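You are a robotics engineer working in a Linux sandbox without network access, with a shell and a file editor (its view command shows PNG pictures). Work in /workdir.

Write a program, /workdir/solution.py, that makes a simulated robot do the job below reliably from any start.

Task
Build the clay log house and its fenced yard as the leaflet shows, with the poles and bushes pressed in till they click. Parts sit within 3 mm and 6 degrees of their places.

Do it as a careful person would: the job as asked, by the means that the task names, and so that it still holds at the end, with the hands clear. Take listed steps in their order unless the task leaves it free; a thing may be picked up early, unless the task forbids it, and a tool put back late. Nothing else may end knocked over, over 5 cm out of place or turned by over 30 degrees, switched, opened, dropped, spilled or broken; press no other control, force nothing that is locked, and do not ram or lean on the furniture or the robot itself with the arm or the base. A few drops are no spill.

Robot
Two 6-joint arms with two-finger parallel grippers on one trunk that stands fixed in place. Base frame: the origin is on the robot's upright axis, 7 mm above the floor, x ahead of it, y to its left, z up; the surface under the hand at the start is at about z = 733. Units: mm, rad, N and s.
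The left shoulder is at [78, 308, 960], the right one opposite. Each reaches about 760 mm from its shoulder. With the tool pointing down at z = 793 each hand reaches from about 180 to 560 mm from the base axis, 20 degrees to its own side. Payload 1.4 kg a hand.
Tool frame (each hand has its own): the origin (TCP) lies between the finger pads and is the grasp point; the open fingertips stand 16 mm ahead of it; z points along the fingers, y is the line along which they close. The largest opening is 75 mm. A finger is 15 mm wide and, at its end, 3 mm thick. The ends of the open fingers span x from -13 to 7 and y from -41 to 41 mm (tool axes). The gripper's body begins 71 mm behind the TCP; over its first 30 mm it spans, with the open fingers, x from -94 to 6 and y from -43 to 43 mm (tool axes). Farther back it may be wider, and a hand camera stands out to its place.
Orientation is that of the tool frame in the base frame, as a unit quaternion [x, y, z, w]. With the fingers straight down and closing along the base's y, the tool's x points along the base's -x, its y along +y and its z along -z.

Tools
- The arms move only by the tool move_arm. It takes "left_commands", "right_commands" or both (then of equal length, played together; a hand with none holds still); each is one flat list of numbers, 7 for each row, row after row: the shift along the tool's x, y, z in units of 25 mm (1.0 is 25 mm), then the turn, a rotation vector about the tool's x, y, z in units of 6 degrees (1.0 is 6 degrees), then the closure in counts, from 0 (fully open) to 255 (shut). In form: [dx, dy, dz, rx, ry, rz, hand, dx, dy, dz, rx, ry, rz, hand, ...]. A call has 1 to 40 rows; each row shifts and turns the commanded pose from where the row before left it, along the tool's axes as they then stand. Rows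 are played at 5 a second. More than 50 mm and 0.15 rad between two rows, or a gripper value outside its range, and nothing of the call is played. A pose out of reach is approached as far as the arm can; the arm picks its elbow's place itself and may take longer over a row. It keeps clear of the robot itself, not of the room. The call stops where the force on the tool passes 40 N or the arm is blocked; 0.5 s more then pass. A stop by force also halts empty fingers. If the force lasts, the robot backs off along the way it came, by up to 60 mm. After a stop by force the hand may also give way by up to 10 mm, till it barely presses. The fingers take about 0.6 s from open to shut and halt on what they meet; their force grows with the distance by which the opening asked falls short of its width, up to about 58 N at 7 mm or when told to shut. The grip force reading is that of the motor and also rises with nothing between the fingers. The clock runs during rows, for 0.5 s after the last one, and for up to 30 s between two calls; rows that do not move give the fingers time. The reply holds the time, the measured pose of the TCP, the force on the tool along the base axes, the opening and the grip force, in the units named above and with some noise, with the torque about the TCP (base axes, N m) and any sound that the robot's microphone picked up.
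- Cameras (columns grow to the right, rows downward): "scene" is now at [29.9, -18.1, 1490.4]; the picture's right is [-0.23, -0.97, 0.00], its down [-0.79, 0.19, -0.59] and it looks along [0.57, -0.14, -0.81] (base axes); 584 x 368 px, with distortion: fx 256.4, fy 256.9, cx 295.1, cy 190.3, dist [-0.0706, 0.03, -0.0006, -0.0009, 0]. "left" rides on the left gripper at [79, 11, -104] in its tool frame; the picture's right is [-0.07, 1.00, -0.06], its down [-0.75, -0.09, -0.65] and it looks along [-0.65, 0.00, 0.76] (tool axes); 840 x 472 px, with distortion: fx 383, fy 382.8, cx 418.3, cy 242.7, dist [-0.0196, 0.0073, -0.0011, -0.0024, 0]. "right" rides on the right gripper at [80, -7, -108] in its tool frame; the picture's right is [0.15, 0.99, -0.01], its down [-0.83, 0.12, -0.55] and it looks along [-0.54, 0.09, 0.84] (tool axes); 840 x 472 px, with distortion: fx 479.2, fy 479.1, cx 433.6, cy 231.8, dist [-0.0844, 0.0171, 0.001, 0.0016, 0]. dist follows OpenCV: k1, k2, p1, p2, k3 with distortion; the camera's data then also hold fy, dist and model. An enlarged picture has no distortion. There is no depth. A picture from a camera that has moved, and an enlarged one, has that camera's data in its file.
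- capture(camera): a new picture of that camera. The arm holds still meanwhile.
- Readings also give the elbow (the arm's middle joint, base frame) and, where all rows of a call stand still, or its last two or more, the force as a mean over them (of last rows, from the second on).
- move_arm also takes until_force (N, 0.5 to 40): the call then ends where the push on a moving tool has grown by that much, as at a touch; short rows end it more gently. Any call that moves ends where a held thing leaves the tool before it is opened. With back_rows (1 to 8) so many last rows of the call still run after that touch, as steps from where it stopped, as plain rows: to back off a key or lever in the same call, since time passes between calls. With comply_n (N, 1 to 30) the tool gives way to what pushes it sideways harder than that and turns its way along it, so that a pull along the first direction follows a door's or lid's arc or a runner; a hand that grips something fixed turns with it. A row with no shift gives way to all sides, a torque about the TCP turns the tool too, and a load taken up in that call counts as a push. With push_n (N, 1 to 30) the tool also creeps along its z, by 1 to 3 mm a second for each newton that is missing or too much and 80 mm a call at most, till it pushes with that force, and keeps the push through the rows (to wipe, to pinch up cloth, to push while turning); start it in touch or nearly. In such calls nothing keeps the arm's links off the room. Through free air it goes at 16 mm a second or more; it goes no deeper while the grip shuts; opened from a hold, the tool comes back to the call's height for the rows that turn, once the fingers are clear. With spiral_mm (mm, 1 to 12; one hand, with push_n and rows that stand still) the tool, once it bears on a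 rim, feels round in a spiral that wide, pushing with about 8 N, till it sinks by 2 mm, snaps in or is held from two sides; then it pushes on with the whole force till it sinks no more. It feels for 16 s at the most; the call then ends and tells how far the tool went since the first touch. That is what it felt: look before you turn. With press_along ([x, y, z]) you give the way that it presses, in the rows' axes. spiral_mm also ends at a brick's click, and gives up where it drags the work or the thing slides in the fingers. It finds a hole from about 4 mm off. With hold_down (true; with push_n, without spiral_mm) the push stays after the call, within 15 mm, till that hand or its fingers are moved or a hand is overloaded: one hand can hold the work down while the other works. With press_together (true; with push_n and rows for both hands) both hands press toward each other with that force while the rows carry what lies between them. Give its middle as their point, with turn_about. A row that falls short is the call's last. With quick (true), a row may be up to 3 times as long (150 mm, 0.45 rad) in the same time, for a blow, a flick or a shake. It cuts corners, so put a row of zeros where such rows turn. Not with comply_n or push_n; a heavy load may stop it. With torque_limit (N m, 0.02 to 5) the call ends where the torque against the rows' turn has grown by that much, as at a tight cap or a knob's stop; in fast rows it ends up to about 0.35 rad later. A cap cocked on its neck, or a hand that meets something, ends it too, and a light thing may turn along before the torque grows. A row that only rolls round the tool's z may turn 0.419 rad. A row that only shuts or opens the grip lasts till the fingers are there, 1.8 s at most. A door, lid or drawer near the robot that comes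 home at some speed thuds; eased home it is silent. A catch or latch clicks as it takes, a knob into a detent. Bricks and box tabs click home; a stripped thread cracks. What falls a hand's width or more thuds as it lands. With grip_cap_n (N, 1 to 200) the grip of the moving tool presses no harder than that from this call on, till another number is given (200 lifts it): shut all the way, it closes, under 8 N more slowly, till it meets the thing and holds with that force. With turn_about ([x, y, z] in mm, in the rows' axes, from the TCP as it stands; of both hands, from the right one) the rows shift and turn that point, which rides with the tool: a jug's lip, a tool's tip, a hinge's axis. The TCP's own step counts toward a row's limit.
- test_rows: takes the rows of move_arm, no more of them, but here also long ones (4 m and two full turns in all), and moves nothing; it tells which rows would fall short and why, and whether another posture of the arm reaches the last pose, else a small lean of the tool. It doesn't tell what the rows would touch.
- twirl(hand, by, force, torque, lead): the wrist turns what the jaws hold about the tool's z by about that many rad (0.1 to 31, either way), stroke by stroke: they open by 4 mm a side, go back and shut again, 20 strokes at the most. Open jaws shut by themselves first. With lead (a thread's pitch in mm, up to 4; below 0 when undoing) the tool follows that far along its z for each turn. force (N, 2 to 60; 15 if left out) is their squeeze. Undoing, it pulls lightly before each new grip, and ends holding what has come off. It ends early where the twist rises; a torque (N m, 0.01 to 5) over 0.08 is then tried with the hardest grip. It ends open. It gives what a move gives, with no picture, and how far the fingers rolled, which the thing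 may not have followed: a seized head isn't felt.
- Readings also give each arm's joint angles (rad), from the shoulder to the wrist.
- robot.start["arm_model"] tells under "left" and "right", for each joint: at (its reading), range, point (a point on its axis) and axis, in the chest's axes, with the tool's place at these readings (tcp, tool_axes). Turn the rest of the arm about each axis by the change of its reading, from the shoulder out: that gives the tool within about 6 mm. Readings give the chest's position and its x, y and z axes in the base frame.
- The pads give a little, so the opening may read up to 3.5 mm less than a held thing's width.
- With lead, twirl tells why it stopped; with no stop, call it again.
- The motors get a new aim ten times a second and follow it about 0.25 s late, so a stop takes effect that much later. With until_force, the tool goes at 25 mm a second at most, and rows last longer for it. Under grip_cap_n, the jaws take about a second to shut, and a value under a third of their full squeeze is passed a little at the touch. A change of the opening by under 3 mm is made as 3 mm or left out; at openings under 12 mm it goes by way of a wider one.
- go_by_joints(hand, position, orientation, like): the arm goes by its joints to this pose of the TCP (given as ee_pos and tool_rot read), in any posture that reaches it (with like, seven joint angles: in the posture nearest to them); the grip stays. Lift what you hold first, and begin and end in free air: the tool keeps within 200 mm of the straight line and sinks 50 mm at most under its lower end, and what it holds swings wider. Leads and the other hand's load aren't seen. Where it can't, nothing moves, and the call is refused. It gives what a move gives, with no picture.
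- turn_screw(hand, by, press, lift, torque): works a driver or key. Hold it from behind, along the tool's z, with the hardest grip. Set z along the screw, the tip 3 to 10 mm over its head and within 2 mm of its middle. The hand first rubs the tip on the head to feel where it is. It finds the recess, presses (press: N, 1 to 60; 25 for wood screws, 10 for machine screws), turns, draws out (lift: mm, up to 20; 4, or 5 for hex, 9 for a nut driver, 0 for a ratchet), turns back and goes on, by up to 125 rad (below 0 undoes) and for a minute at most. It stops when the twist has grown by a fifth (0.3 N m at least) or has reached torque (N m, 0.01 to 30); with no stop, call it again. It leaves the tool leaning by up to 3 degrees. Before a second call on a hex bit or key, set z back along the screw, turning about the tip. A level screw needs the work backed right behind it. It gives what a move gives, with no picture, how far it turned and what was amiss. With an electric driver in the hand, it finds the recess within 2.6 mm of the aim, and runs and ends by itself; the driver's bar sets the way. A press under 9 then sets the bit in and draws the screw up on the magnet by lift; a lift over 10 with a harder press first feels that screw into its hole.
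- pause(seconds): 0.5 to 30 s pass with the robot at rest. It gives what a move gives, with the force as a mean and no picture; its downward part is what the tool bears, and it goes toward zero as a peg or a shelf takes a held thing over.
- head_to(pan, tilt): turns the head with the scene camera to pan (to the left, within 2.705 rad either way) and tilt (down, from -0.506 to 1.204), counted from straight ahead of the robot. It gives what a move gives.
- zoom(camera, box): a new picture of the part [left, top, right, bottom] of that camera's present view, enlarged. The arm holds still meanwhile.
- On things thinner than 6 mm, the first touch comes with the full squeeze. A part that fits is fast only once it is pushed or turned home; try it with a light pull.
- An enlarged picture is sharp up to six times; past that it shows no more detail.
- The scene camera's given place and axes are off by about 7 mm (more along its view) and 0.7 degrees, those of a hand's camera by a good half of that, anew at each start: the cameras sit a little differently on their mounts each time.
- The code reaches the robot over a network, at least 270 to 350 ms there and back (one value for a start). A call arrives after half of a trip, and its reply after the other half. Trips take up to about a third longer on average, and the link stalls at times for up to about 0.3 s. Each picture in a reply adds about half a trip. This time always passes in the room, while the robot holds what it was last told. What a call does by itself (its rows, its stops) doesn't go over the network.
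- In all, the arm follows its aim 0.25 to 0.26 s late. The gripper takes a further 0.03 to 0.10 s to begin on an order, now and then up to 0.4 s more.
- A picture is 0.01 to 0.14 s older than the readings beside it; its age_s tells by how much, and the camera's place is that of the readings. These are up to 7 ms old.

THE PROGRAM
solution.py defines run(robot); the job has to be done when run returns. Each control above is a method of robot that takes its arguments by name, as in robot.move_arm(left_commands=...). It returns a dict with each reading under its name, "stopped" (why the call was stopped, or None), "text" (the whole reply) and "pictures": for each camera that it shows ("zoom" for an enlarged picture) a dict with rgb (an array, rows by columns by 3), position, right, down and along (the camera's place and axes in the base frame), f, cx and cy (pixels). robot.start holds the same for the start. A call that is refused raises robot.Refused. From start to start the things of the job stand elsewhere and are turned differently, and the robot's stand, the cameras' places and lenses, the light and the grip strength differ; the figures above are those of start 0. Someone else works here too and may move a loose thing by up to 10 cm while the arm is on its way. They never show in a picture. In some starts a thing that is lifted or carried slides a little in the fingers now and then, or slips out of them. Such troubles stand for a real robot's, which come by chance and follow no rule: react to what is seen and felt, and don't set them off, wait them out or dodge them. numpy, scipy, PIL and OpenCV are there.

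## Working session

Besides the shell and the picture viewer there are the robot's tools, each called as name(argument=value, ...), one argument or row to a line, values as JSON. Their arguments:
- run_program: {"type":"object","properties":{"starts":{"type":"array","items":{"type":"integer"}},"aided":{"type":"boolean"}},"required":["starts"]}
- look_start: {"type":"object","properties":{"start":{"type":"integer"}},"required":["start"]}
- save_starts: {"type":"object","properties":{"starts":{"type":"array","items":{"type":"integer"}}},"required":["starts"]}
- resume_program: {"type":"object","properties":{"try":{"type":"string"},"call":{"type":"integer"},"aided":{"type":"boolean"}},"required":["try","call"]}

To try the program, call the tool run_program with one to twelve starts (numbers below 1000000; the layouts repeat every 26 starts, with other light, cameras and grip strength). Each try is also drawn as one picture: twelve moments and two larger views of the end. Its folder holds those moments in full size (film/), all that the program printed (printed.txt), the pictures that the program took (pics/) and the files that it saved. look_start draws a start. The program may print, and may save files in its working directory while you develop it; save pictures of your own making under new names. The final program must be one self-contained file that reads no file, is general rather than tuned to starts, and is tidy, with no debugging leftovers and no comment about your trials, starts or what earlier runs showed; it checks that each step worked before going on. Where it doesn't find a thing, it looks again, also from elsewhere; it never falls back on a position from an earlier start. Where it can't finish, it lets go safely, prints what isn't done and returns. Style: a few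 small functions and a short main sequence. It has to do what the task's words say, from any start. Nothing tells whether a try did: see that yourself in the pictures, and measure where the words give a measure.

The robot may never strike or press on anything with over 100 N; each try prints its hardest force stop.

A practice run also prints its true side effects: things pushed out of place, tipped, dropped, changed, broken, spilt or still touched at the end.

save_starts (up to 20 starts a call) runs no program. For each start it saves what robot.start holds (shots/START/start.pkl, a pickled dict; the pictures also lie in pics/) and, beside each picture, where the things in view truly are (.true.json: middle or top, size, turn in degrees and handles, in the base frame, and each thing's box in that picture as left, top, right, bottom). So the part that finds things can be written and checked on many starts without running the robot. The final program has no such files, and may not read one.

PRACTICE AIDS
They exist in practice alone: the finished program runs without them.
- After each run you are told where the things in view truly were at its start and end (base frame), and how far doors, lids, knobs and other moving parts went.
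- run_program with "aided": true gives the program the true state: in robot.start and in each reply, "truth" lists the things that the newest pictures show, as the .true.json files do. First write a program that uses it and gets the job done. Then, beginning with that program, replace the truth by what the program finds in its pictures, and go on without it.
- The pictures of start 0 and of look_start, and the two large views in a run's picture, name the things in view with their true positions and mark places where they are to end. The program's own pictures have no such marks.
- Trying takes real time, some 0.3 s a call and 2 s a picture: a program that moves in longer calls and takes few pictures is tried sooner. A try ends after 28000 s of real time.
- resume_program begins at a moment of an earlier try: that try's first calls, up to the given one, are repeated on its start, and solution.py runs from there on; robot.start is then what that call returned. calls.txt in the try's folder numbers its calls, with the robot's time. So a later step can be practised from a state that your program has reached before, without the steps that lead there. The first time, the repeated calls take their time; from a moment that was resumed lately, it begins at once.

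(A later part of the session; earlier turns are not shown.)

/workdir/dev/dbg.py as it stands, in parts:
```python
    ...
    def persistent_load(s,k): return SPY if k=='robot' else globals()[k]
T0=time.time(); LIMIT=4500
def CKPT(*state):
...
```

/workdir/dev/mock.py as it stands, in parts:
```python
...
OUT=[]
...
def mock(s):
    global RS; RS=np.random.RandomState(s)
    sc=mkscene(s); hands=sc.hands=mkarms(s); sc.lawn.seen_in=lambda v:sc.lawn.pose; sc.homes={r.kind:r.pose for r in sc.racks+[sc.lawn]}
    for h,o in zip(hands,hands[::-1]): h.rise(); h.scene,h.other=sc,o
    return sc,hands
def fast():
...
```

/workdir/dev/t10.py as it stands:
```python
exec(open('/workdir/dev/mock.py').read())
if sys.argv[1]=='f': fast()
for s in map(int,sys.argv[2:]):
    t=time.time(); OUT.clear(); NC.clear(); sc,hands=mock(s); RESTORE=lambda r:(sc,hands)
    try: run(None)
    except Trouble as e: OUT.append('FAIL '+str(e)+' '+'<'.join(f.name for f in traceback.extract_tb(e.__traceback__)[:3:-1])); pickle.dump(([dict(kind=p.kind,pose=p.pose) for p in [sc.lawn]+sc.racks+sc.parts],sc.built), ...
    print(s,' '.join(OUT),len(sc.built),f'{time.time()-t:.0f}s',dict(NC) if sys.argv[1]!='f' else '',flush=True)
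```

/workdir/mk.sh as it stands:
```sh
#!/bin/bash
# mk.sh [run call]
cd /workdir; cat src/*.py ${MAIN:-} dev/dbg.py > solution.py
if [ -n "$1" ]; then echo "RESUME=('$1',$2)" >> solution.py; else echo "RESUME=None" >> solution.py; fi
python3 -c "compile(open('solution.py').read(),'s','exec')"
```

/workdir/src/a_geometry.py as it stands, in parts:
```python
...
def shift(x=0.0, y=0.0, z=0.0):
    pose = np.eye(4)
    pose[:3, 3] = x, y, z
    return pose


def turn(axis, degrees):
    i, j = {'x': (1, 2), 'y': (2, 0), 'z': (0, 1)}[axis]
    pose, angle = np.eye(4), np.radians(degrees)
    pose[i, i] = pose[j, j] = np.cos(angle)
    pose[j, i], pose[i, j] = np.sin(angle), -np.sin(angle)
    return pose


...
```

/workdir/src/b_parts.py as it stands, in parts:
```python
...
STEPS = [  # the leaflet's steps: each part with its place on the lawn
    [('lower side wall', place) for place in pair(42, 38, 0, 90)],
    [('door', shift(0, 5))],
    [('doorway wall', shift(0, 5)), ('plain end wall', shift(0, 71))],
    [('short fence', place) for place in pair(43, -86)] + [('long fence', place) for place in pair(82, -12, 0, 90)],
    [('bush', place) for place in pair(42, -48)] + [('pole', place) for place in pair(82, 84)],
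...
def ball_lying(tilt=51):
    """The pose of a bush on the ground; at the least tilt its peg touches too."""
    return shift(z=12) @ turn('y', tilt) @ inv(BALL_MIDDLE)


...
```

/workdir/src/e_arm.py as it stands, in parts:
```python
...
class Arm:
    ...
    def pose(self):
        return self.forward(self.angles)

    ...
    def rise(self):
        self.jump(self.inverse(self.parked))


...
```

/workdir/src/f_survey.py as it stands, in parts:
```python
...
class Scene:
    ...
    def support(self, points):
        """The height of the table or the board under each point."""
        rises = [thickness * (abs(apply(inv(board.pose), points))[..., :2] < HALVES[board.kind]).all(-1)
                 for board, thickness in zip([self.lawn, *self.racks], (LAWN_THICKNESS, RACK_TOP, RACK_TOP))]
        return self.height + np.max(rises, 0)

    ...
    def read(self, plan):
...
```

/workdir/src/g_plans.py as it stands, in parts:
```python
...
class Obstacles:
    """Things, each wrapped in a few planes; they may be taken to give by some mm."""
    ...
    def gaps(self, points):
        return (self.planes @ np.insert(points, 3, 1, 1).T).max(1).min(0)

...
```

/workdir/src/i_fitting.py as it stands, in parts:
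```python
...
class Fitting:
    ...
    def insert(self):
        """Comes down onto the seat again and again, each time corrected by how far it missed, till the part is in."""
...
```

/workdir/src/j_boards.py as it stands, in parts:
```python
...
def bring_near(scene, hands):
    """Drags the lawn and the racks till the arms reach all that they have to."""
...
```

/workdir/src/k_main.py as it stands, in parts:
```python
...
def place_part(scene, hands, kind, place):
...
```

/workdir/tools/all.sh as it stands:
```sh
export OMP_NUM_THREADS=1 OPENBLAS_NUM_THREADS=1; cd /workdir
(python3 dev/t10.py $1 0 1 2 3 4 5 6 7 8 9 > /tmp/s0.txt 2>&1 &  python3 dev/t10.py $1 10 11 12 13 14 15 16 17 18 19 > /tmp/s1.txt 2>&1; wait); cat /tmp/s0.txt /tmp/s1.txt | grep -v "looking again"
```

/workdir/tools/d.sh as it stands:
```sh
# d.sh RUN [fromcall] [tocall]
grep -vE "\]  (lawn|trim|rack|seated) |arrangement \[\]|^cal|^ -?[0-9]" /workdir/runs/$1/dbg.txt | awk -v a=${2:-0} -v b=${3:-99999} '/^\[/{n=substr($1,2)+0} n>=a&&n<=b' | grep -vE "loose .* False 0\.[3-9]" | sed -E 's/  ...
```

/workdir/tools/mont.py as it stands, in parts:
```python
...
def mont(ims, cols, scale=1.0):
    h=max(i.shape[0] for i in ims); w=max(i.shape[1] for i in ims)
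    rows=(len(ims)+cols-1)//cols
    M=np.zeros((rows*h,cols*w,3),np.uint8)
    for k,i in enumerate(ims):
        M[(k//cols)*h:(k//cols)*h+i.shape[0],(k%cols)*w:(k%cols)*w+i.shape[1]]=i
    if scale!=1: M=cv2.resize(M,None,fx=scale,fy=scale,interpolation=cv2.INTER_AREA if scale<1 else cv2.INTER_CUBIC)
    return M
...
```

View /workdir/v/a.png

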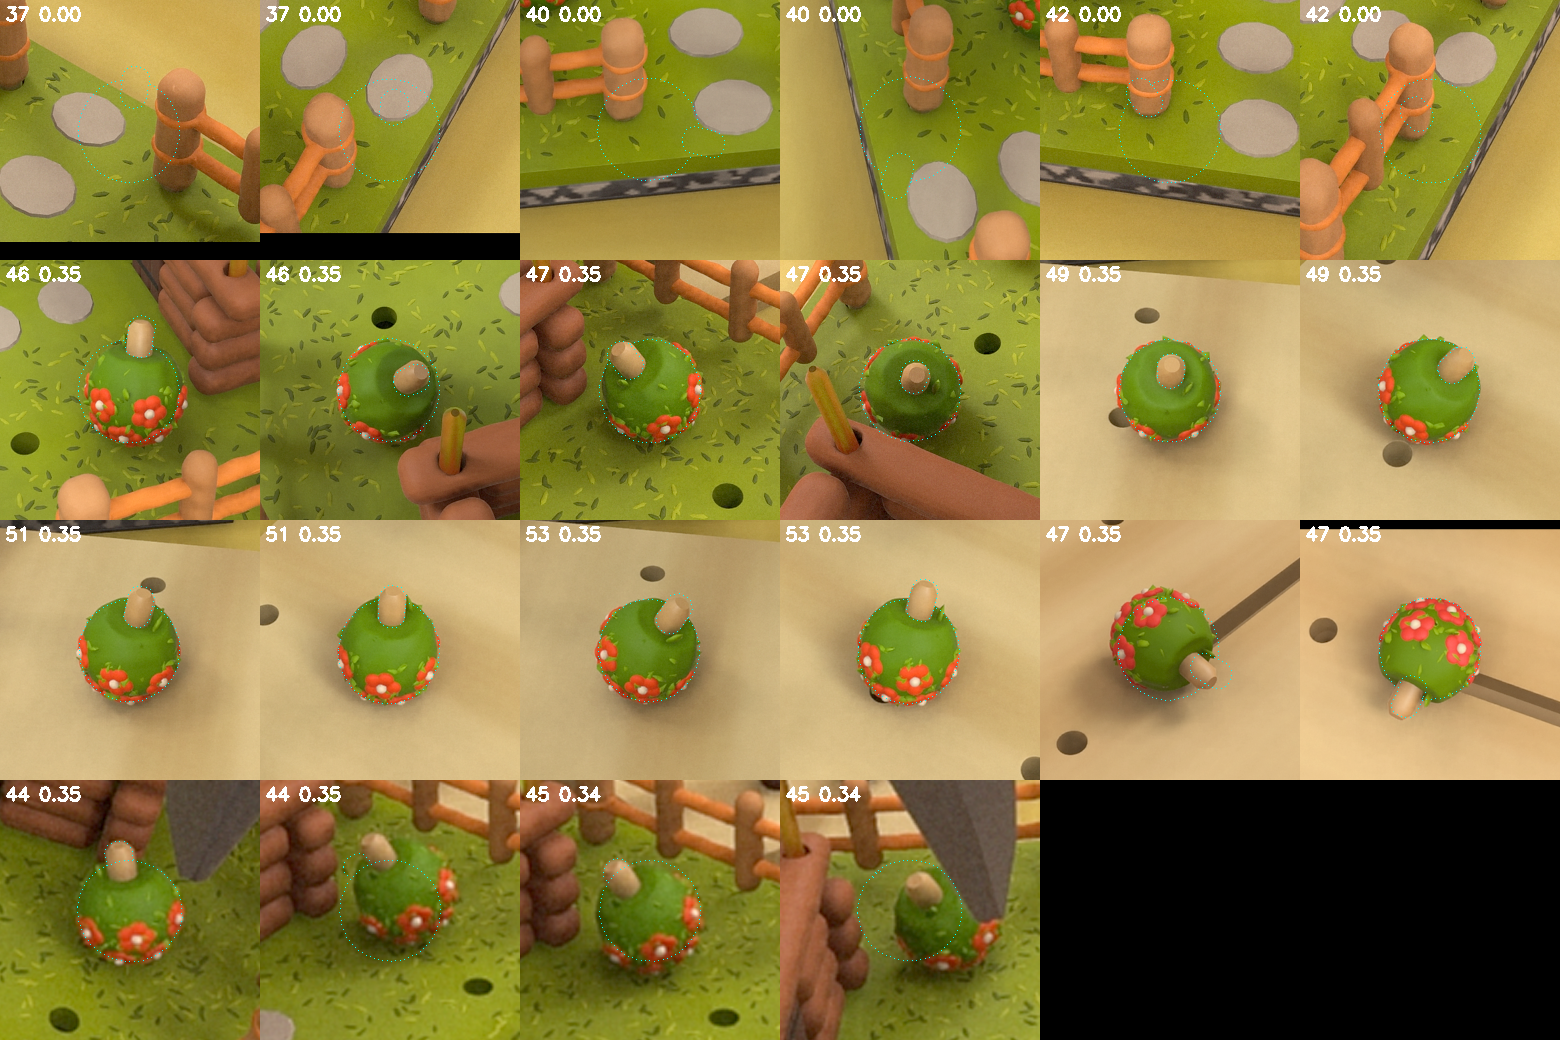

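```bash
cd /workdir; cat > dev/t47.py <<'E'
# mock: upturned bush
exec(open('/workdir/dev/mock.py').read())
fast(); ALL=list(chain(*STEPS))
for s in map(int,sys.argv[1:]):
    sc,hands=mock(s); bring_near(sc,hands); rs=np.random.RandomState(s)
    for kind,place in ALL[:11]:
        part=[p for p in sc.parts if p.kind==kind][0]
        if kind!='bush': sc.parts.remove(part); sc.built.append((kind,place)); continue
        a,b=part.middle,(sc.lawn.pose@place)[:3,3]; ob=Obstacles(sc.things,part)
        for _ in range(500):
            xy=(a+(b-a)*rs.uniform(.5,1.2)+rs.normal(0,25,3)); tilt=rs.uniform(100,180); part.pose=shift(*xy[:2],sc.support(xy))@turn('z',rs.uniform(0,360))@ball_lying(tilt)
            if ob.gaps(part.points+(0,0,2)).min()>1 and np.ptp(sc.support(part.points))==0: break
        part.known=1; OUT.clear(); t=time.time(); keep=[p for p in sc.parts if p is not part]
        try: place_part(sc,hands,kind,place)
        except Trouble as e:
            OUT.append('FAIL '+str(e)+' '+'<'.join(f.name for f in traceback.extract_tb(e.__traceback__)[:0:-1]))
            sc.parts=keep; sc.built.append((kind,place))
            for h in hands: h.load=None; h.opening=h.width=75; h.rise()
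        print(s,kind,xy[:2].round(),round(sc.support(xy)-sc.height),round(tilt),' '.join(OUT),f'{time.time()-t:.0f}s',flush=True)
E
export OMP_NUM_THREADS=1 OPENBLAS_NUM_THREADS=1; (python3 dev/t47.py 0 1 2 3 > /tmp/a.txt 2>&1 & python3 dev/t47.py 4 5 6 9 >/tmp/b.txt 2>&1; wait); cat /tmp/a.txt /tmp/b.txt; bash tools/all.sh f | cut -c1-230
```

```text
0 bush [333.  77.] 18 152 lay:bush[300,205] 22s
0 bush [338. -38.] 18 163 lay:bush[327,-136] lay:bush[300,205] lay:bush[285,278] 79s
1 bush [298.   4.] 18 177 lay:bush[300,135] lay:bush[405,-216] 24s
1 bush [339. -96.] 18 163 lay:bush[402,-210] lay:bush[405,-218] lay:bush[396,-230] lay:bush[400,-232] 39s
2 bush [ 254. -123.] 0 140 lay:bush[325,-202] 7s
2 bush [330. -98.] 18 140 lay:bush[429,-294] lay:bush[427,-304] 33s
3 bush [331. -30.] 18 145 lay:bush[324,125] 12s
3 bush [296. -26.] 18 175 lay:bush[301,117] lay:bush[309,125] lay:bush[337,130] 64s
4 bush [429. 174.] 0 117  0s
4 bush [300.  80.] 18 176 lay:bush[570,-210] lay:bush[444,-413] lay:bush[445,-427] 32s
5 bush [422. -54.] 18 106 FAIL no bush can be brought to its place next_move<<lambda><fetch<place_part 2s
5 bush [294. -76.] 18 126 lay:bush[257,139] lay:bush[255,160] lay:bush[255,188] 43s
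6 bush [429. -91.] 18 159 lay:bush[457,-209] lay:bush[261,165] 10s
6 bush [434. -22.] 18 132 lay:bush[350,129] lay:bush[336,135] 44s
9 bush [206. -52.] 0 120 lay:bush[430,-277] 8s
9 bush [309. -14.] 18 152 lay:bush[369,-368] lay:bush[375,-351] 37s
0 lay:doorw[315,390] yard/lon[-50,60] lawn/dow[-131,102] lay:roof[300,240] lay:roof[480,195] back back lawn/sho[39,-30] back back 20 11s 
1 lawn/dow[-167,-58] lay:roof[405,-525] lay:bush[516,-60] yard/sho[-80,0] lay:bush[255,-306] lay:bush[405,-216] back back 20 16s 
2 lay:roof[330,-480] lay:beam[285,-300] yard/sho[0,-20] lay:bush[338,-195] lawn/dow[-205,-17] wall/low[-110,0] lay:roof[510,-45] lay:roof[495,-255] back back 20 11s 
3 lay:roof[465,-495] lay:bush[255,-218] lay:bush[255,-293] yard/lon[-120,-109] lawn/dow[-171,-149] back back lawn/pol[37,32] back lawn/pol[37,32] back back lawn/sho[37,32] back back 20 9s 
4 lay:beam[270,255] lay:bush[336,-420] lay:bush[411,-420] wall/gab[-140,-80] lawn/dow[-107,-83] lawn/dow[-59,-46] lay:roof[435,225] lay:bush[397,-424] lay:roof[495,495] back back lawn/sho[39,30] back lawn/pol[39,30] back back lawn
5 lawn/dow[-154,40] lay:lower[270,420] wall/pla[-60,20] lay:roof[390,-540] lay:bush[321,-405] lay:bush[330,-216] lay:roof[525,-270] back back 20 16s 
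6 lay:roof[450,-495] lay:roof[285,-390] lay:bush[276,-195] lay:bush[277,169] yard/sho[-70,-30] lawn/dow[-165,-90] wall/low[-60,-20] lay:bush[270,-186] lay:bush[261,165] back back back 20 15s 
7 wall/low[-110,20] lawn/dow[-149,68] lay:roof[540,-135] yard/lon[-20,0] lay:bush[349,-382] lay:bush[255,-171] back back back 20 15s 
8 lawn/dow[-85,-3] lawn/dow[-85,-3] wall/low[-180,0] lay:roof[315,-510] lay:bush[334,-202] back back back 20 8s 
9 lawn/dow[-100,15] lawn/dow[-52,7] lay:lower[510,60] wall/pla[-130,0] lay:bush[270,-248] lay:bush[270,-231] back back back 20 21s 
10 lay:roof[300,225] lawn/dow[-172,34] lay:roof[420,-540] lay:bush[246,-375] lay:bush[255,-308] wall/gab[-80,0] lay:bush[274,-397] back back 20 18s 
11 lay:roof[480,-420] lay:bush[240,-231] lay:bush[259,292] yard/sho[-100,-120] lay:roof[495,-450] yard/doo[0,-60] lawn/dow[-126,-243] lay:bush[375,-201] back back lawn/sho[23,44] back lawn/pol[23,44] back back lawn/pol[23,44] back
12 lawn/dow[-204,-76] wall/pla[-70,0] lay:roof[420,-480] lay:roof[540,-195] back back 20 9s 
13 lawn/dow[-90,49] lawn/dow[-90,49] lawn/dow[-20,11] wall/doo[-140,60] back back 20 8s 
14 lawn/dow[-66,14] lawn/dow[-66,14] lay:beam[270,-330] lay:bush[411,-555] wall/low[-120,0] lay:roof[495,330] back back 20 8s 
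15 lawn/dow[-68,-31] lay:bush[321,-270] yard/sho[-50,0] back back 20 7s 
16 lawn/dow[-67,-10] lawn/dow[-67,-10] lay:bush[247,-169] lay:bush[246,-240] wall/gab[-100,0] lay:bush[289,-322] lay:roof[510,405] back back 20 42s 
17 lawn/dow[-75,1] lawn/dow[-75,1] lay:bush[246,-165] wall/pla[-70,0] lay:roof[345,390] lay:bush[262,-244] back back 20 13s 
18 lawn/dow[-191,-56] lay:doorw[315,510] wall/low[-90,0] lay:bush[300,-263] lay:roof[525,-225] back back 20 11s 
19 lawn/dow[-70,-20] lay:roof[525,-510] lay:beam[345,-330] lay:bush[306,-225] yard/pol[-80,0] back back 20 8s 
```

```bash
cd /workdir; sed -i 's/^TRIES=4/TRIES=5/; s/LIMIT=4500/LIMIT=5000/' dev/dbg.py; ./mk.sh; rm -rf /tmp/src_bak6; cp -r src /tmp/src_bak6; df -h /workdir | tail -1; du -sh runs
```

```text
/dev/vda        252G   12G   70G  15% /
9.6G	runs
```

run_program(
  starts=[12,14,15,16,36,37],
  aided=true,
)

```text
start 12: the program ran to its end; ended at 1232 s after 836 calls; force stops 0; side effects: none; picture: runs/037_start12/film.png
truly, at the start (base frame, mm): log house lawn middle [561.0, 60.0, 778.0], turned 169.0 degrees; lower side wall middle [460.0, 432.0, 762.0], turned 80.0 degrees; lower side wall middle [437.0, 298.0, 762.0], turned 80.0 degrees; doorway wall middle [517.0, 423.0, 762.0], turned 80.0 degrees; plain end wall middle [494.0, 289.0, 762.0], turned 80.0 degrees; window wall middle [574.0, 413.0, 757.0], turned 80.0 degrees; window wall middle [551.0, 279.0, 757.0], turned 80.0 degrees; log gable middle [631.0, 403.0, 775.0], turned 80.0 degrees; log gable middle [608.0, 269.0, 775.0], turned 80.0 degrees; plank door middle [579.0, -364.0, 761.0], turned 96.0 degrees; ridge beam middle [522.0, -339.0, 756.0], turned 96.0 degrees; roof half middle [635.0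, -180.0, 783.0], turned 97.0 degrees; roof half middle [630.0, -337.0, 781.0], turned 96.0 degrees; long fence middle [560.0, -172.0, 764.0], turned 96.0 degrees; long fence middle [570.0, -276.0, 764.0], turned 96.0 degrees; short fence middle [504.0, -160.0, 764.0], turned 96.0 degrees
truly, at the end (base frame, mm): log house lawn middle [418.0, -5.0, 778.0], turned 177.0 degrees; lower side wall middle [374.0, -41.0, 775.0], turned -93.0 degrees; lower side wall middle [458.0, -45.0, 775.0], turned -93.0 degrees; doorway wall middle [417.0, -10.0, 775.0], turned -3.0 degrees; plain end wall middle [414.0, -76.0, 775.0], turned -3.0 degrees; window wall middle [374.0, -41.0, 806.0], turned -93.0 degrees; window wall middle [458.0, -46.0, 806.0], turned 87.0 degrees; log gable middle [415.0, -76.0, 824.0], turned -2.0 degrees; log gable middle [417.0, -10.0, 824.0], turned 177.0 degrees; roof half middle [415.0, -69.0, 845.0], turned -2.0 degrees; roof half middle [417.0, -17.0, 845.0], turned 178.0 degrees; long fence middle [500.0, 3.0, 769.0], turned 87.0 degrees; long fence middle [337.0, 11.0, 769.0], turned 87.0 degrees; short fence middle [465.0, 78.0, 769.0], turned -3.0 degrees; short fence middle [379.0, 82.0, 769.0], turned 177.0 degrees; corner pole middle [495.0, -93.0, 783.0], turned 77.0 degrees
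real s 1592 cpu 126

start 14: the program ran to its end; ended at 1308 s after 893 calls; force stops 0; side effects: none; picture: runs/037_start14/film.png
truly, at the start (base frame, mm): log house lawn middle [566.0, -15.0, 771.0], turned -108.0 degrees; lower side wall middle [499.0, -255.0, 755.0], turned 86.0 degrees; lower side wall middle [490.0, -391.0, 755.0], turned 86.0 degrees; doorway wall middle [557.0, -259.0, 755.0], turned 86.0 degrees; plain end wall middle [548.0, -395.0, 755.0], turned 86.0 degrees; window wall middle [615.0, -263.0, 750.0], turned 86.0 degrees; window wall middle [606.0, -399.0, 750.0], turned 86.0 degrees; log gable middle [673.0, -267.0, 768.0], turned 86.0 degrees; log gable middle [663.0, -403.0, 768.0], turned 86.0 degrees; plank door middle [512.0, 175.0, 754.0], turned 91.0 degrees; ridge beam middle [420.0, -270.0, 737.0], turned -42.0 degrees; roof half middle [575.0, 362.0, 776.0], turned -77.0 degrees; roof half middle [567.0, 220.0, 776.0], turned -90.0 degrees; long fence middle [508.0, 368.0, 757.0], turned 91.0 degrees; long fence middle [510.0, 263.0, 757.0], turned 91.0 degrees; short fence middle [454.0, 384.0, 757.0], turned 91.0 degrees
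truly, at the end (base frame, mm): log house lawn middle [360.0, 15.0, 771.0], turned -117.0 degrees; doorway wall middle [364.0, 13.0, 768.0], turned 63.0 degrees; log gable middle [365.0, 13.0, 817.0], turned 63.0 degrees; plank door middle [364.0, 13.0, 759.0], turned 63.0 degrees; roof half middle [371.0, 9.0, 838.0], turned -117.0 degrees; roof half middle [416.0, -14.0, 838.0], turned 63.0 degrees; long fence middle [386.0, 94.0, 762.0], turned -27.0 degrees; long fence middle [312.0, -53.0, 762.0], turned -27.0 degrees; short fence middle [302.0, 92.0, 762.0], turned 63.0 degrees; short fence middle [263.0, 16.0, 762.0], turned 63.0 degrees; corner pole middle [397.0, -96.0, 776.0], turned 48.0 degrees; corner pole middle [472.0, 50.0, 776.0], turned -101.0 degrees; rose bush middle [298.0, -1.0, 758.0], turned -132.0 degrees; rose bush middle [336.0, 74.0, 757.0], turned -56.0 degrees
the lawn has moved; looking again
the door is not made out; looking again
real s 1759 cpu 163

start 15: the program ran to its end; ended at 1471 s after 961 calls; force stops 0; side effects: none; picture: runs/037_start15/film.png
truly, at the start (base frame, mm): log house lawn middle [522.0, 75.0, 770.0], turned -72.0 degrees; lower side wall middle [463.0, 464.0, 754.0], turned -77.0 degrees; lower side wall middle [380.0, 305.0, 754.0], turned 103.0 degrees; doorway wall middle [406.0, 451.0, 754.0], turned 103.0 degrees; plain end wall middle [437.0, 318.0, 754.0], turned 103.0 degrees; window wall middle [350.0, 438.0, 750.0], turned -77.0 degrees; window wall middle [493.0, 331.0, 750.0], turned 103.0 degrees; log gable middle [519.0, 477.0, 768.0], turned 103.0 degrees; log gable middle [550.0, 344.0, 768.0], turned 103.0 degrees; plank door middle [607.0, -331.0,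 753.0], turned 96.0 degrees; ridge beam middle [550.0, -307.0, 748.0], turned 96.0 degrees; roof half middle [654.0, -148.0, 776.0], turned -85.0 degrees; roof half middle [669.0, -285.0, 776.0], turned 96.0 degrees; long fence middle [585.0, -139.0, 756.0], turned 96.0 degrees; long fence middle [597.0, -244.0, 756.0], turned 96.0 degrees; short fence middle [530.0, -128.0, 756.0], turned 96.0 degrees
truly, at the end (base frame, mm): log house lawn middle [415.0, -7.0, 770.0], turned -63.0 degrees; lower side wall middle [430.0, 48.0, 767.0], turned 27.0 degrees; lower side wall middle [468.0, -27.0, 767.0], turned -153.0 degrees; doorway wall middle [420.0, -4.0, 767.0], turned -63.0 degrees; plain end wall middle [479.0, 26.0, 767.0], turned -63.0 degrees; window wall middle [430.0, 49.0, 798.0], turned 27.0 degrees; window wall middle [469.0, -27.0, 798.0], turned 27.0 degrees; log gable middle [420.0, -5.0, 817.0], turned -63.0 degrees; log gable middle [479.0, 25.0, 817.0], turned 117.0 degrees; plank door middle [420.0, -5.0, 758.0], turned 117.0 degrees; ridge beam middle [449.0, 10.0, 846.0], turned 27.0 degrees; roof half middle [426.0, -2.0, 837.0], turned -63.0 degrees; roof half middle [473.0, 22.0, 837.0], turned 117.0 degrees; long fence middle [442.0, -85.0, 761.0], turned 27.0 degrees; long fence middle [368.0, 61.0, 761.0], turned -153.0 degrees; short fence middle [358.0, -84.0, 761.0], turned 117.0 degrees
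the bush has slid too far in the fingers; looking again
real s 1970 cpu 208

start 16: the program ran to its end; ended at 1485 s after 927 calls; force stops 0; side effects: none; picture: runs/037_start16/film.png
truly, at the start (base frame, mm): log house lawn middle [518.0, 55.0, 781.0], turned -86.0 degrees; lower side wall middle [520.0, -197.0, 765.0], turned -85.0 degrees; lower side wall middle [635.0, -186.0, 765.0], turned -84.0 degrees; doorway wall middle [591.0, -327.0, 765.0], turned -84.0 degrees; plain end wall middle [577.0, -191.0, 765.0], turned -84.0 degrees; window wall middle [533.0, -332.0, 760.0], turned -84.0 degrees; window wall middle [649.0, -321.0, 760.0], turned -84.0 degrees; log gable middle [475.0, -338.0, 779.0], turned -84.0 degrees; log gable middle [462.0, -203.0, 779.0], turned 97.0 degrees; plank door middle [504.0, 458.0, 764.0], turned -92.0 degrees; ridge beam middle [566.0, 428.0, 760.0], turned -93.0 degrees; roof half middle [431.0, 283.0, 786.0], turned -94.0 degrees; roof half middle [435.0, 421.0, 786.0], turned -92.0 degrees; long fence middle [497.0, 265.0, 767.0], turned -92.0 degrees; long fence middle [500.0, 370.0, 767.0], turned -92.0 degrees; short fence middle [550.0, 246.0, 767.0], turned -92.0 degrees
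truly, at the end (base frame, mm): log house lawn middle [390.0, 29.0, 781.0], turned -90.0 degrees; lower side wall middle [428.0, 71.0, 778.0], turned 179.0 degrees; lower side wall middle [427.0, -13.0, 778.0], turned 179.0 degrees; doorway wall middle [395.0, 30.0, 778.0], turned -91.0 degrees; plain end wall middle [461.0, 29.0, 778.0], turned -90.0 degrees; window wall middle [428.0, 71.0, 809.0], turned 0.0 degrees; window wall middle [427.0, -14.0, 809.0], turned 0.0 degrees; log gable middle [460.0, 28.0, 828.0], turned 90.0 degrees; log gable middle [395.0, 29.0, 828.0], turned 89.0 degrees; plank door middle [394.0, 29.0, 769.0], turned 90.0 degrees; ridge beam middle [535.0, 108.0, 747.0], turned 90.0 degrees; roof half middle [425.0, 280.0, 786.0], turned -93.0 degrees; roof half middle [421.0, 409.0, 786.0], turned -95.0 degrees; long fence middle [377.0, -53.0, 772.0], turned -1.0 degrees; long fence middle [378.0, 111.0, 772.0], turned -1.0 degrees; short fence middle [303.0, -13.0, 772.0], turned -90.0 degrees
stopped (left hand): the held thing left the tool; the commanded pose is now the measured one; looking again
the right arm finds no clear way; looking again
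the right arm finds no clear way; looking again
the right arm finds no clear way; looking again
the right arm finds no clear way; looking again
the right arm finds no clear way; looking again
Not built: beam, roof half, roof half
real s 1949 cpu 262

start 36: the program ran to its end; ended at 1253 s after 881 calls; force stops 0; side effects: none; picture: runs/037_start36/film.png
truly, at the start (base frame, mm): log house lawn middle [527.0, -43.0, 781.0], turned -77.0 degrees; lower side wall middle [618.0, -392.0, 765.0], turned 94.0 degrees; lower side wall middle [606.0, -257.0, 765.0], turned -86.0 degrees; doorway wall middle [554.0, -396.0, 765.0], turned 93.0 degrees; plain end wall middle [548.0, -260.0, 765.0], turned 94.0 degrees; window wall middle [499.0, -400.0, 760.0], turned -86.0 degrees; window wall middle [396.0, 279.0, 755.0], turned -94.0 degrees; log gable middle [441.0, -403.0, 778.0], turned -86.0 degrees; log gable middle [432.0, -267.0, 778.0], turned -86.0 degrees; plank door middle [520.0, 362.0, 764.0], turned -91.0 degrees; ridge beam middle [609.0, 340.0, 760.0], turned -23.0 degrees; roof half middle [447.0, 173.0, 786.0], turned -94.0 degrees; roof half middle [627.0, -397.0, 780.0], turned 2.0 degrees; long fence middle [516.0, 169.0, 767.0], turned 89.0 degrees; long fence middle [518.0, 274.0, 767.0], turned -91.0 degrees; short fence middle [570.0, 151.0, 767.0], turned -91.0 degrees
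truly, at the end (base frame, mm): log house lawn middle [365.0, 8.0, 781.0], turned -91.0 degrees; lower side wall middle [403.0, 50.0, 778.0], turned 180.0 degrees; lower side wall middle [402.0, -35.0, 778.0], turned -1.0 degrees; doorway wall middle [370.0, 8.0, 778.0], turned -91.0 degrees; window wall middle [402.0, -35.0, 809.0], turned 179.0 degrees; log gable middle [370.0, 8.0, 827.0], turned 89.0 degrees; plank door middle [370.0, 9.0, 769.0], turned -91.0 degrees; ridge beam middle [402.0, 8.0, 857.0], turned 179.0 degrees; roof half middle [427.0, 7.0, 848.0], turned 89.0 degrees; roof half middle [377.0, 8.0, 848.0], turned -91.0 degrees; long fence middle [354.0, 90.0, 772.0], turned 179.0 degrees; long fence middle [352.0, -73.0, 772.0], turned 0.0 degrees; short fence middle [278.0, -33.0, 772.0], turned 90.0 degrees; short fence middle [280.0, 53.0, 772.0], turned 89.0 degrees; corner pole middle [450.0, 89.0, 786.0], turned -15.0 degrees; corner pole middle [448.0, -75.0, 786.0], turned -48.0 degrees
real s 1655 cpu 144

start 37: the program ran to its end; ended at 1469 s after 1015 calls; force stops 0; side effects: ts napkin was pushed out of place; picture: runs/037_start37/film.png
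truly, at the start (base frame, mm): log house lawn middle [492.0, 231.0, 787.0], turned -66.0 degrees; lower side wall middle [276.0, 508.0, 771.0], turned 127.0 degrees; lower side wall middle [359.0, 400.0, 771.0], turned 127.0 degrees; doorway wall middle [322.0, 543.0, 771.0], turned 127.0 degrees; plain end wall middle [396.0, 446.0, 771.0], turned 127.0 degrees; window wall middle [368.0, 578.0, 766.0], turned 128.0 degrees; window wall middle [451.0, 470.0, 766.0], turned 127.0 degrees; log gable middle [414.0, 614.0, 784.0], turned 127.0 degrees; log gable middle [497.0, 506.0, 784.0], turned 127.0 degrees; plank door middle [559.0, -172.0, 770.0], turned 104.0 degrees; ridge beam middle [454.0, -135.0, 766.0], turned 117.0 degrees; roof half middle [580.0, 8.0, 792.0], turned 105.0 degrees; roof half middle [638.0, -134.0, 786.0], turned -137.0 degrees; long fence middle [511.0, 15.0, 773.0], turned 104.0 degrees; long fence middle [537.0, -87.0, 773.0], turned 104.0 degrees; short fence middle [455.0, 18.0, 773.0], turned 104.0 degrees
truly, at the end (base frame, mm): log house lawn middle [460.0, 167.0, 787.0], turned -73.0 degrees; lower side wall middle [483.0, 218.0, 784.0], turned -163.0 degrees; lower side wall middle [508.0, 137.0, 784.0], turned -163.0 degrees; doorway wall middle [464.0, 168.0, 784.0], turned 107.0 degrees; plain end wall middle [527.0, 188.0, 784.0], turned 107.0 degrees; window wall middle [508.0, 137.0, 815.0], turned -163.0 degrees; window wall middle [483.0, 218.0, 815.0], turned -163.0 degrees; log gable middle [465.0, 168.0, 833.0], turned 107.0 degrees; log gable middle [528.0, 187.0, 833.0], turned 107.0 degrees; plank door middle [464.0, 168.0, 775.0], turned -73.0 degrees; ridge beam middle [496.0, 177.0, 863.0], turned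 -163.0 degrees; roof half middle [519.0, 184.0, 854.0], turned 107.0 degrees; roof half middle [471.0, 170.0, 854.0], turned -73.0 degrees; long fence middle [472.0, 84.0, 778.0], turned -163.0 degrees; long fence middle [424.0, 241.0, 778.0], turned 17.0 degrees; short fence middle [365.0, 182.0, 778.0], turned -73.0 degrees
real s 2195 cpu 150
```

View /workdir/runs/037_start37/film.png

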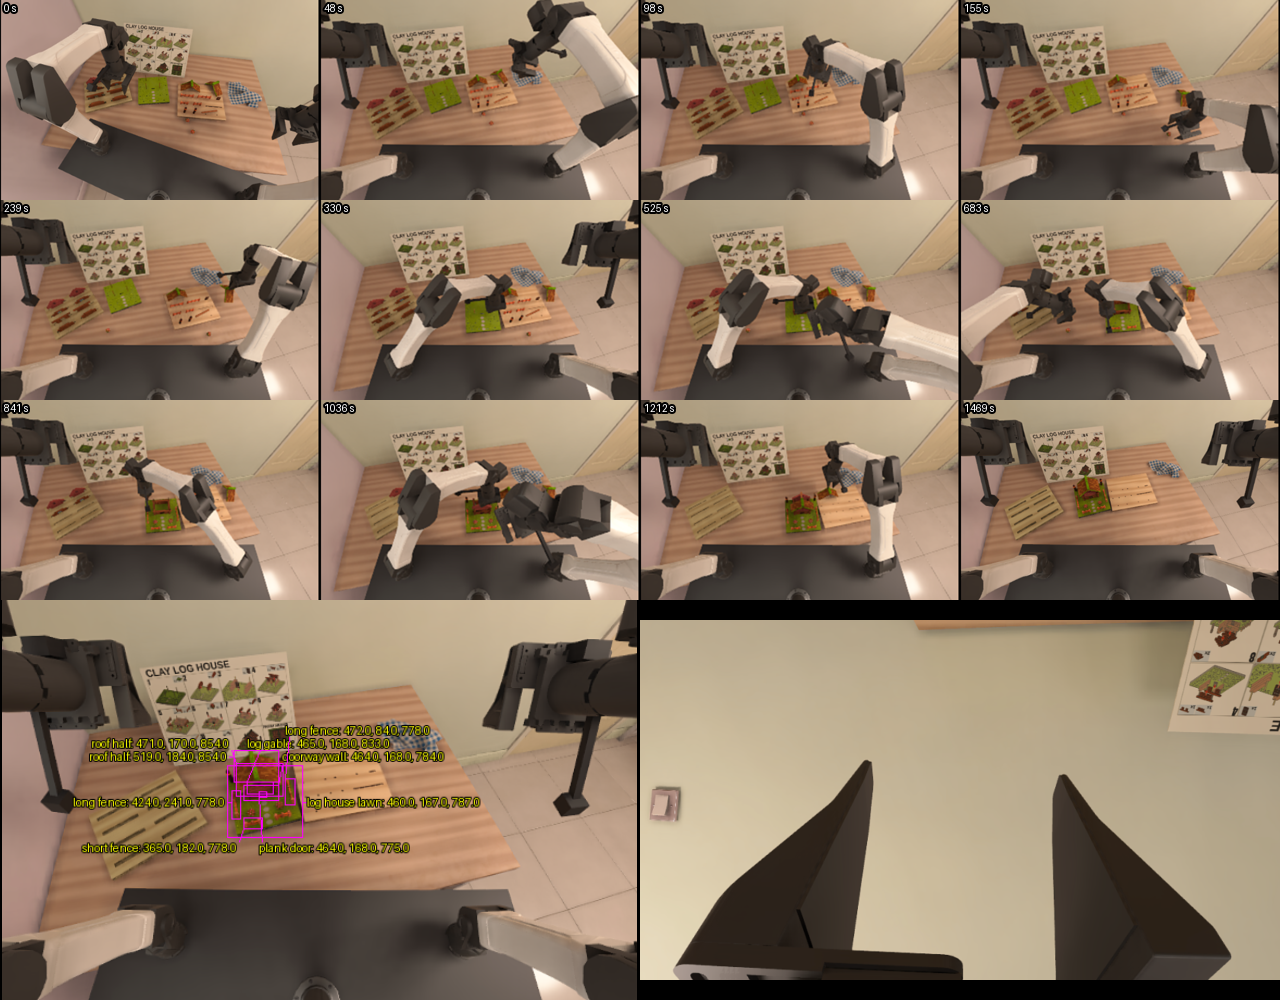

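```bash
cd /workdir; bash tools/d.sh 037_start37 | grep -E "arrangement|drag|hauled|back|aside|surveyed"; ls runs/037_start37/s*.jpg
```

```text
[64] surveyed; missing [] wall [800 0.]
[64] arrangement [('yard rack', array([-100, -120])), ('lawn', array([-158., -182.]))]
[64] ===== aside roof half
[83] ===== aside bush
[106] ===== aside bush
[134] ===== drag yard rack [-100 -120] right short fence [-100 -120.]
[152] hauled [-100 -120.] [-100.8 -121.3 -0.2 -0.8 0.5 -0 ] [1.6, 1.9, 0.4]
[158] arrangement [('yard rack', array([0, -60])), ('lawn', array([-128., -242.]))]
[158] ===== aside roof half
[174] ===== drag yard rack [0 -60] right door [0 -60.]
[185] hauled [0 -60.] [0.3 -64.7 0.8 -1.2 -0.2 -0.9] [-1.2, 0.8, -0.3]
[191] arrangement [('lawn', array([-128., -242.]))]
[191] ===== drag lawn [-128.3 -242.3] left dowel [-128.3 -242.3]
[211] hauled [-128.3 -242.3] [-136.3 -251.7 -0.5 -1.4 1.2 -1.3] [4.7, 5.4, 0.5]
[217] arrangement [('lawn', array([18., -24.]))]
[217] ===== drag lawn [17.9 -24.3] left dowel [17.9 -24.3]
[225] hauled [17.9 -24.3] [22.4 -34.2 1 -3 -0.8 -0.3] [-8.4, 10.5, -1.8]
[245] surveyed; missing [] wall [800 0.]
[878] ===== back [('yard rack', array([94., 185., 0., 0., 0., 3.]))]
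[893] hauled [136.4 27.8] [137.5 28.2 2.3 0.3 -0.5 0 ] [-3.7, 0.3, 0.8]
[899] ===== back [('yard rack', array([-35., 163., 0., 0., 0., 5.]))]
[899] ===== drag lawn [23.8 44 ] right pole [23.8 44 ]
[908] hauled [23.8 44 ] [26.9 45.5 1 0.7 -0.6 -0.2] [-8.0, -8.0, 0.0]
[914] ===== back [('yard rack', array([-35., 163., 0., 0., 0., 5.]))]
[914] ===== drag lawn [23.6 44.1] left pole [23.6 44.1]
[923] hauled [23.6 44.1] [23.8 46.9 -0.2 1.2 -0.6 0.3] [-6.3, -6.4, -1.4]
[929] ===== back [('yard rack', array([-35., 163., 0., 0., 0., 5.]))]
[929] ===== drag lawn [23.5 44.2] left pole [23.5 44.2]
[939] hauled [23.5 44.2] [22.9 44.3 0.1 0.9 -0.4 -0 ] [-9.7, -7.5, -2.9]
[945] ===== back [('yard rack', array([-35., 163., 0., 0., 0., 5.]))]
[956] hauled [-12.6 75.4] [-11.8 75.4 -0.2 0.3 0.2 0.3] [6.4, -2.1, 1.9]
[962] ===== back [('yard rack', array([-23., 90., 0., 0., 0., 4.]))]
[962] ===== drag lawn [23.4 44.2] left pole [23.4 44.2]
[970] hauled [23.4 44.2] [24 49.9 -0.2 1.2 -0.4 0.6] [-9.4, -5.4, -2.2]
[976] ===== back [('yard rack', array([-23., 90., 0., 0., 0., 4.]))]
[982] hauled [-8.2 46.5] [-9.5 50.5 -0.1 0.8 0.4 0.7] [-2.0, -2.4, 2.0]
[988] ===== back [('yard rack', array([-15., 43., 0., 0., 0., 3.]))]
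[988] ===== drag lawn [22.9 44.4] left pole [22.9 44.4]
[997] hauled [22.9 44.4] [26.7 50.2 0.8 1.2 -0.8 0.6] [-7.4, -6.8, -2.5]
[1003] ===== back [('yard rack', array([-15., 43., 0., 0., 0., 3.]))]
[1009] hauled [-7.9 40.4] [-5.6 45.3 0.6 0.9 -0.5 0.6] [0.5, -1.1, 0.4]
[1015] ===== back []
runs/037_start37/s245.jpg
runs/037_start37/s64.jpg
```

```bash
cd /workdir; ls runs/037_start37/film; ls runs/037_start37/pics | tail -12; python3 -c "
import cv2,glob,numpy as np,sys
sys.path.insert(0,'tools'); from mont import mont
a=cv2.imread('runs/037_start37/s64.jpg'); b=cv2.imread('runs/037_start37/s245.jpg')
F=sorted(glob.glob('runs/037_start37/pics/*.png'),key=lambda f:int(f.split('/')[-1].split('_')[0]))[-14:]
m=mont([cv2.resize(cv2.imread(f),(400,250)) for f in F if cv2.imread(f).shape[0]!=0],4,1)
t=np.hstack([a[:600,650:1450],b[:600,650:1450]])
cv2.imwrite('v/a.png',np.vstack([t,m[:,:1600]]))"
```

```text
00_0s.png
01_48s.png
02_98s.png
03_155s.png
04_239s.png
05_330s.png
06_525s.png
07_683s.png
08_841s.png
09_1036s.png
10_1212s.png
11_1469s.png
960_zoom.json
960_zoom.png
962_zoom.json
962_zoom.png
975_zoom.json
975_zoom.png
977_zoom.json
977_zoom.png
990_zoom.json
990_zoom.png
992_zoom.json
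992_zoom.png
```

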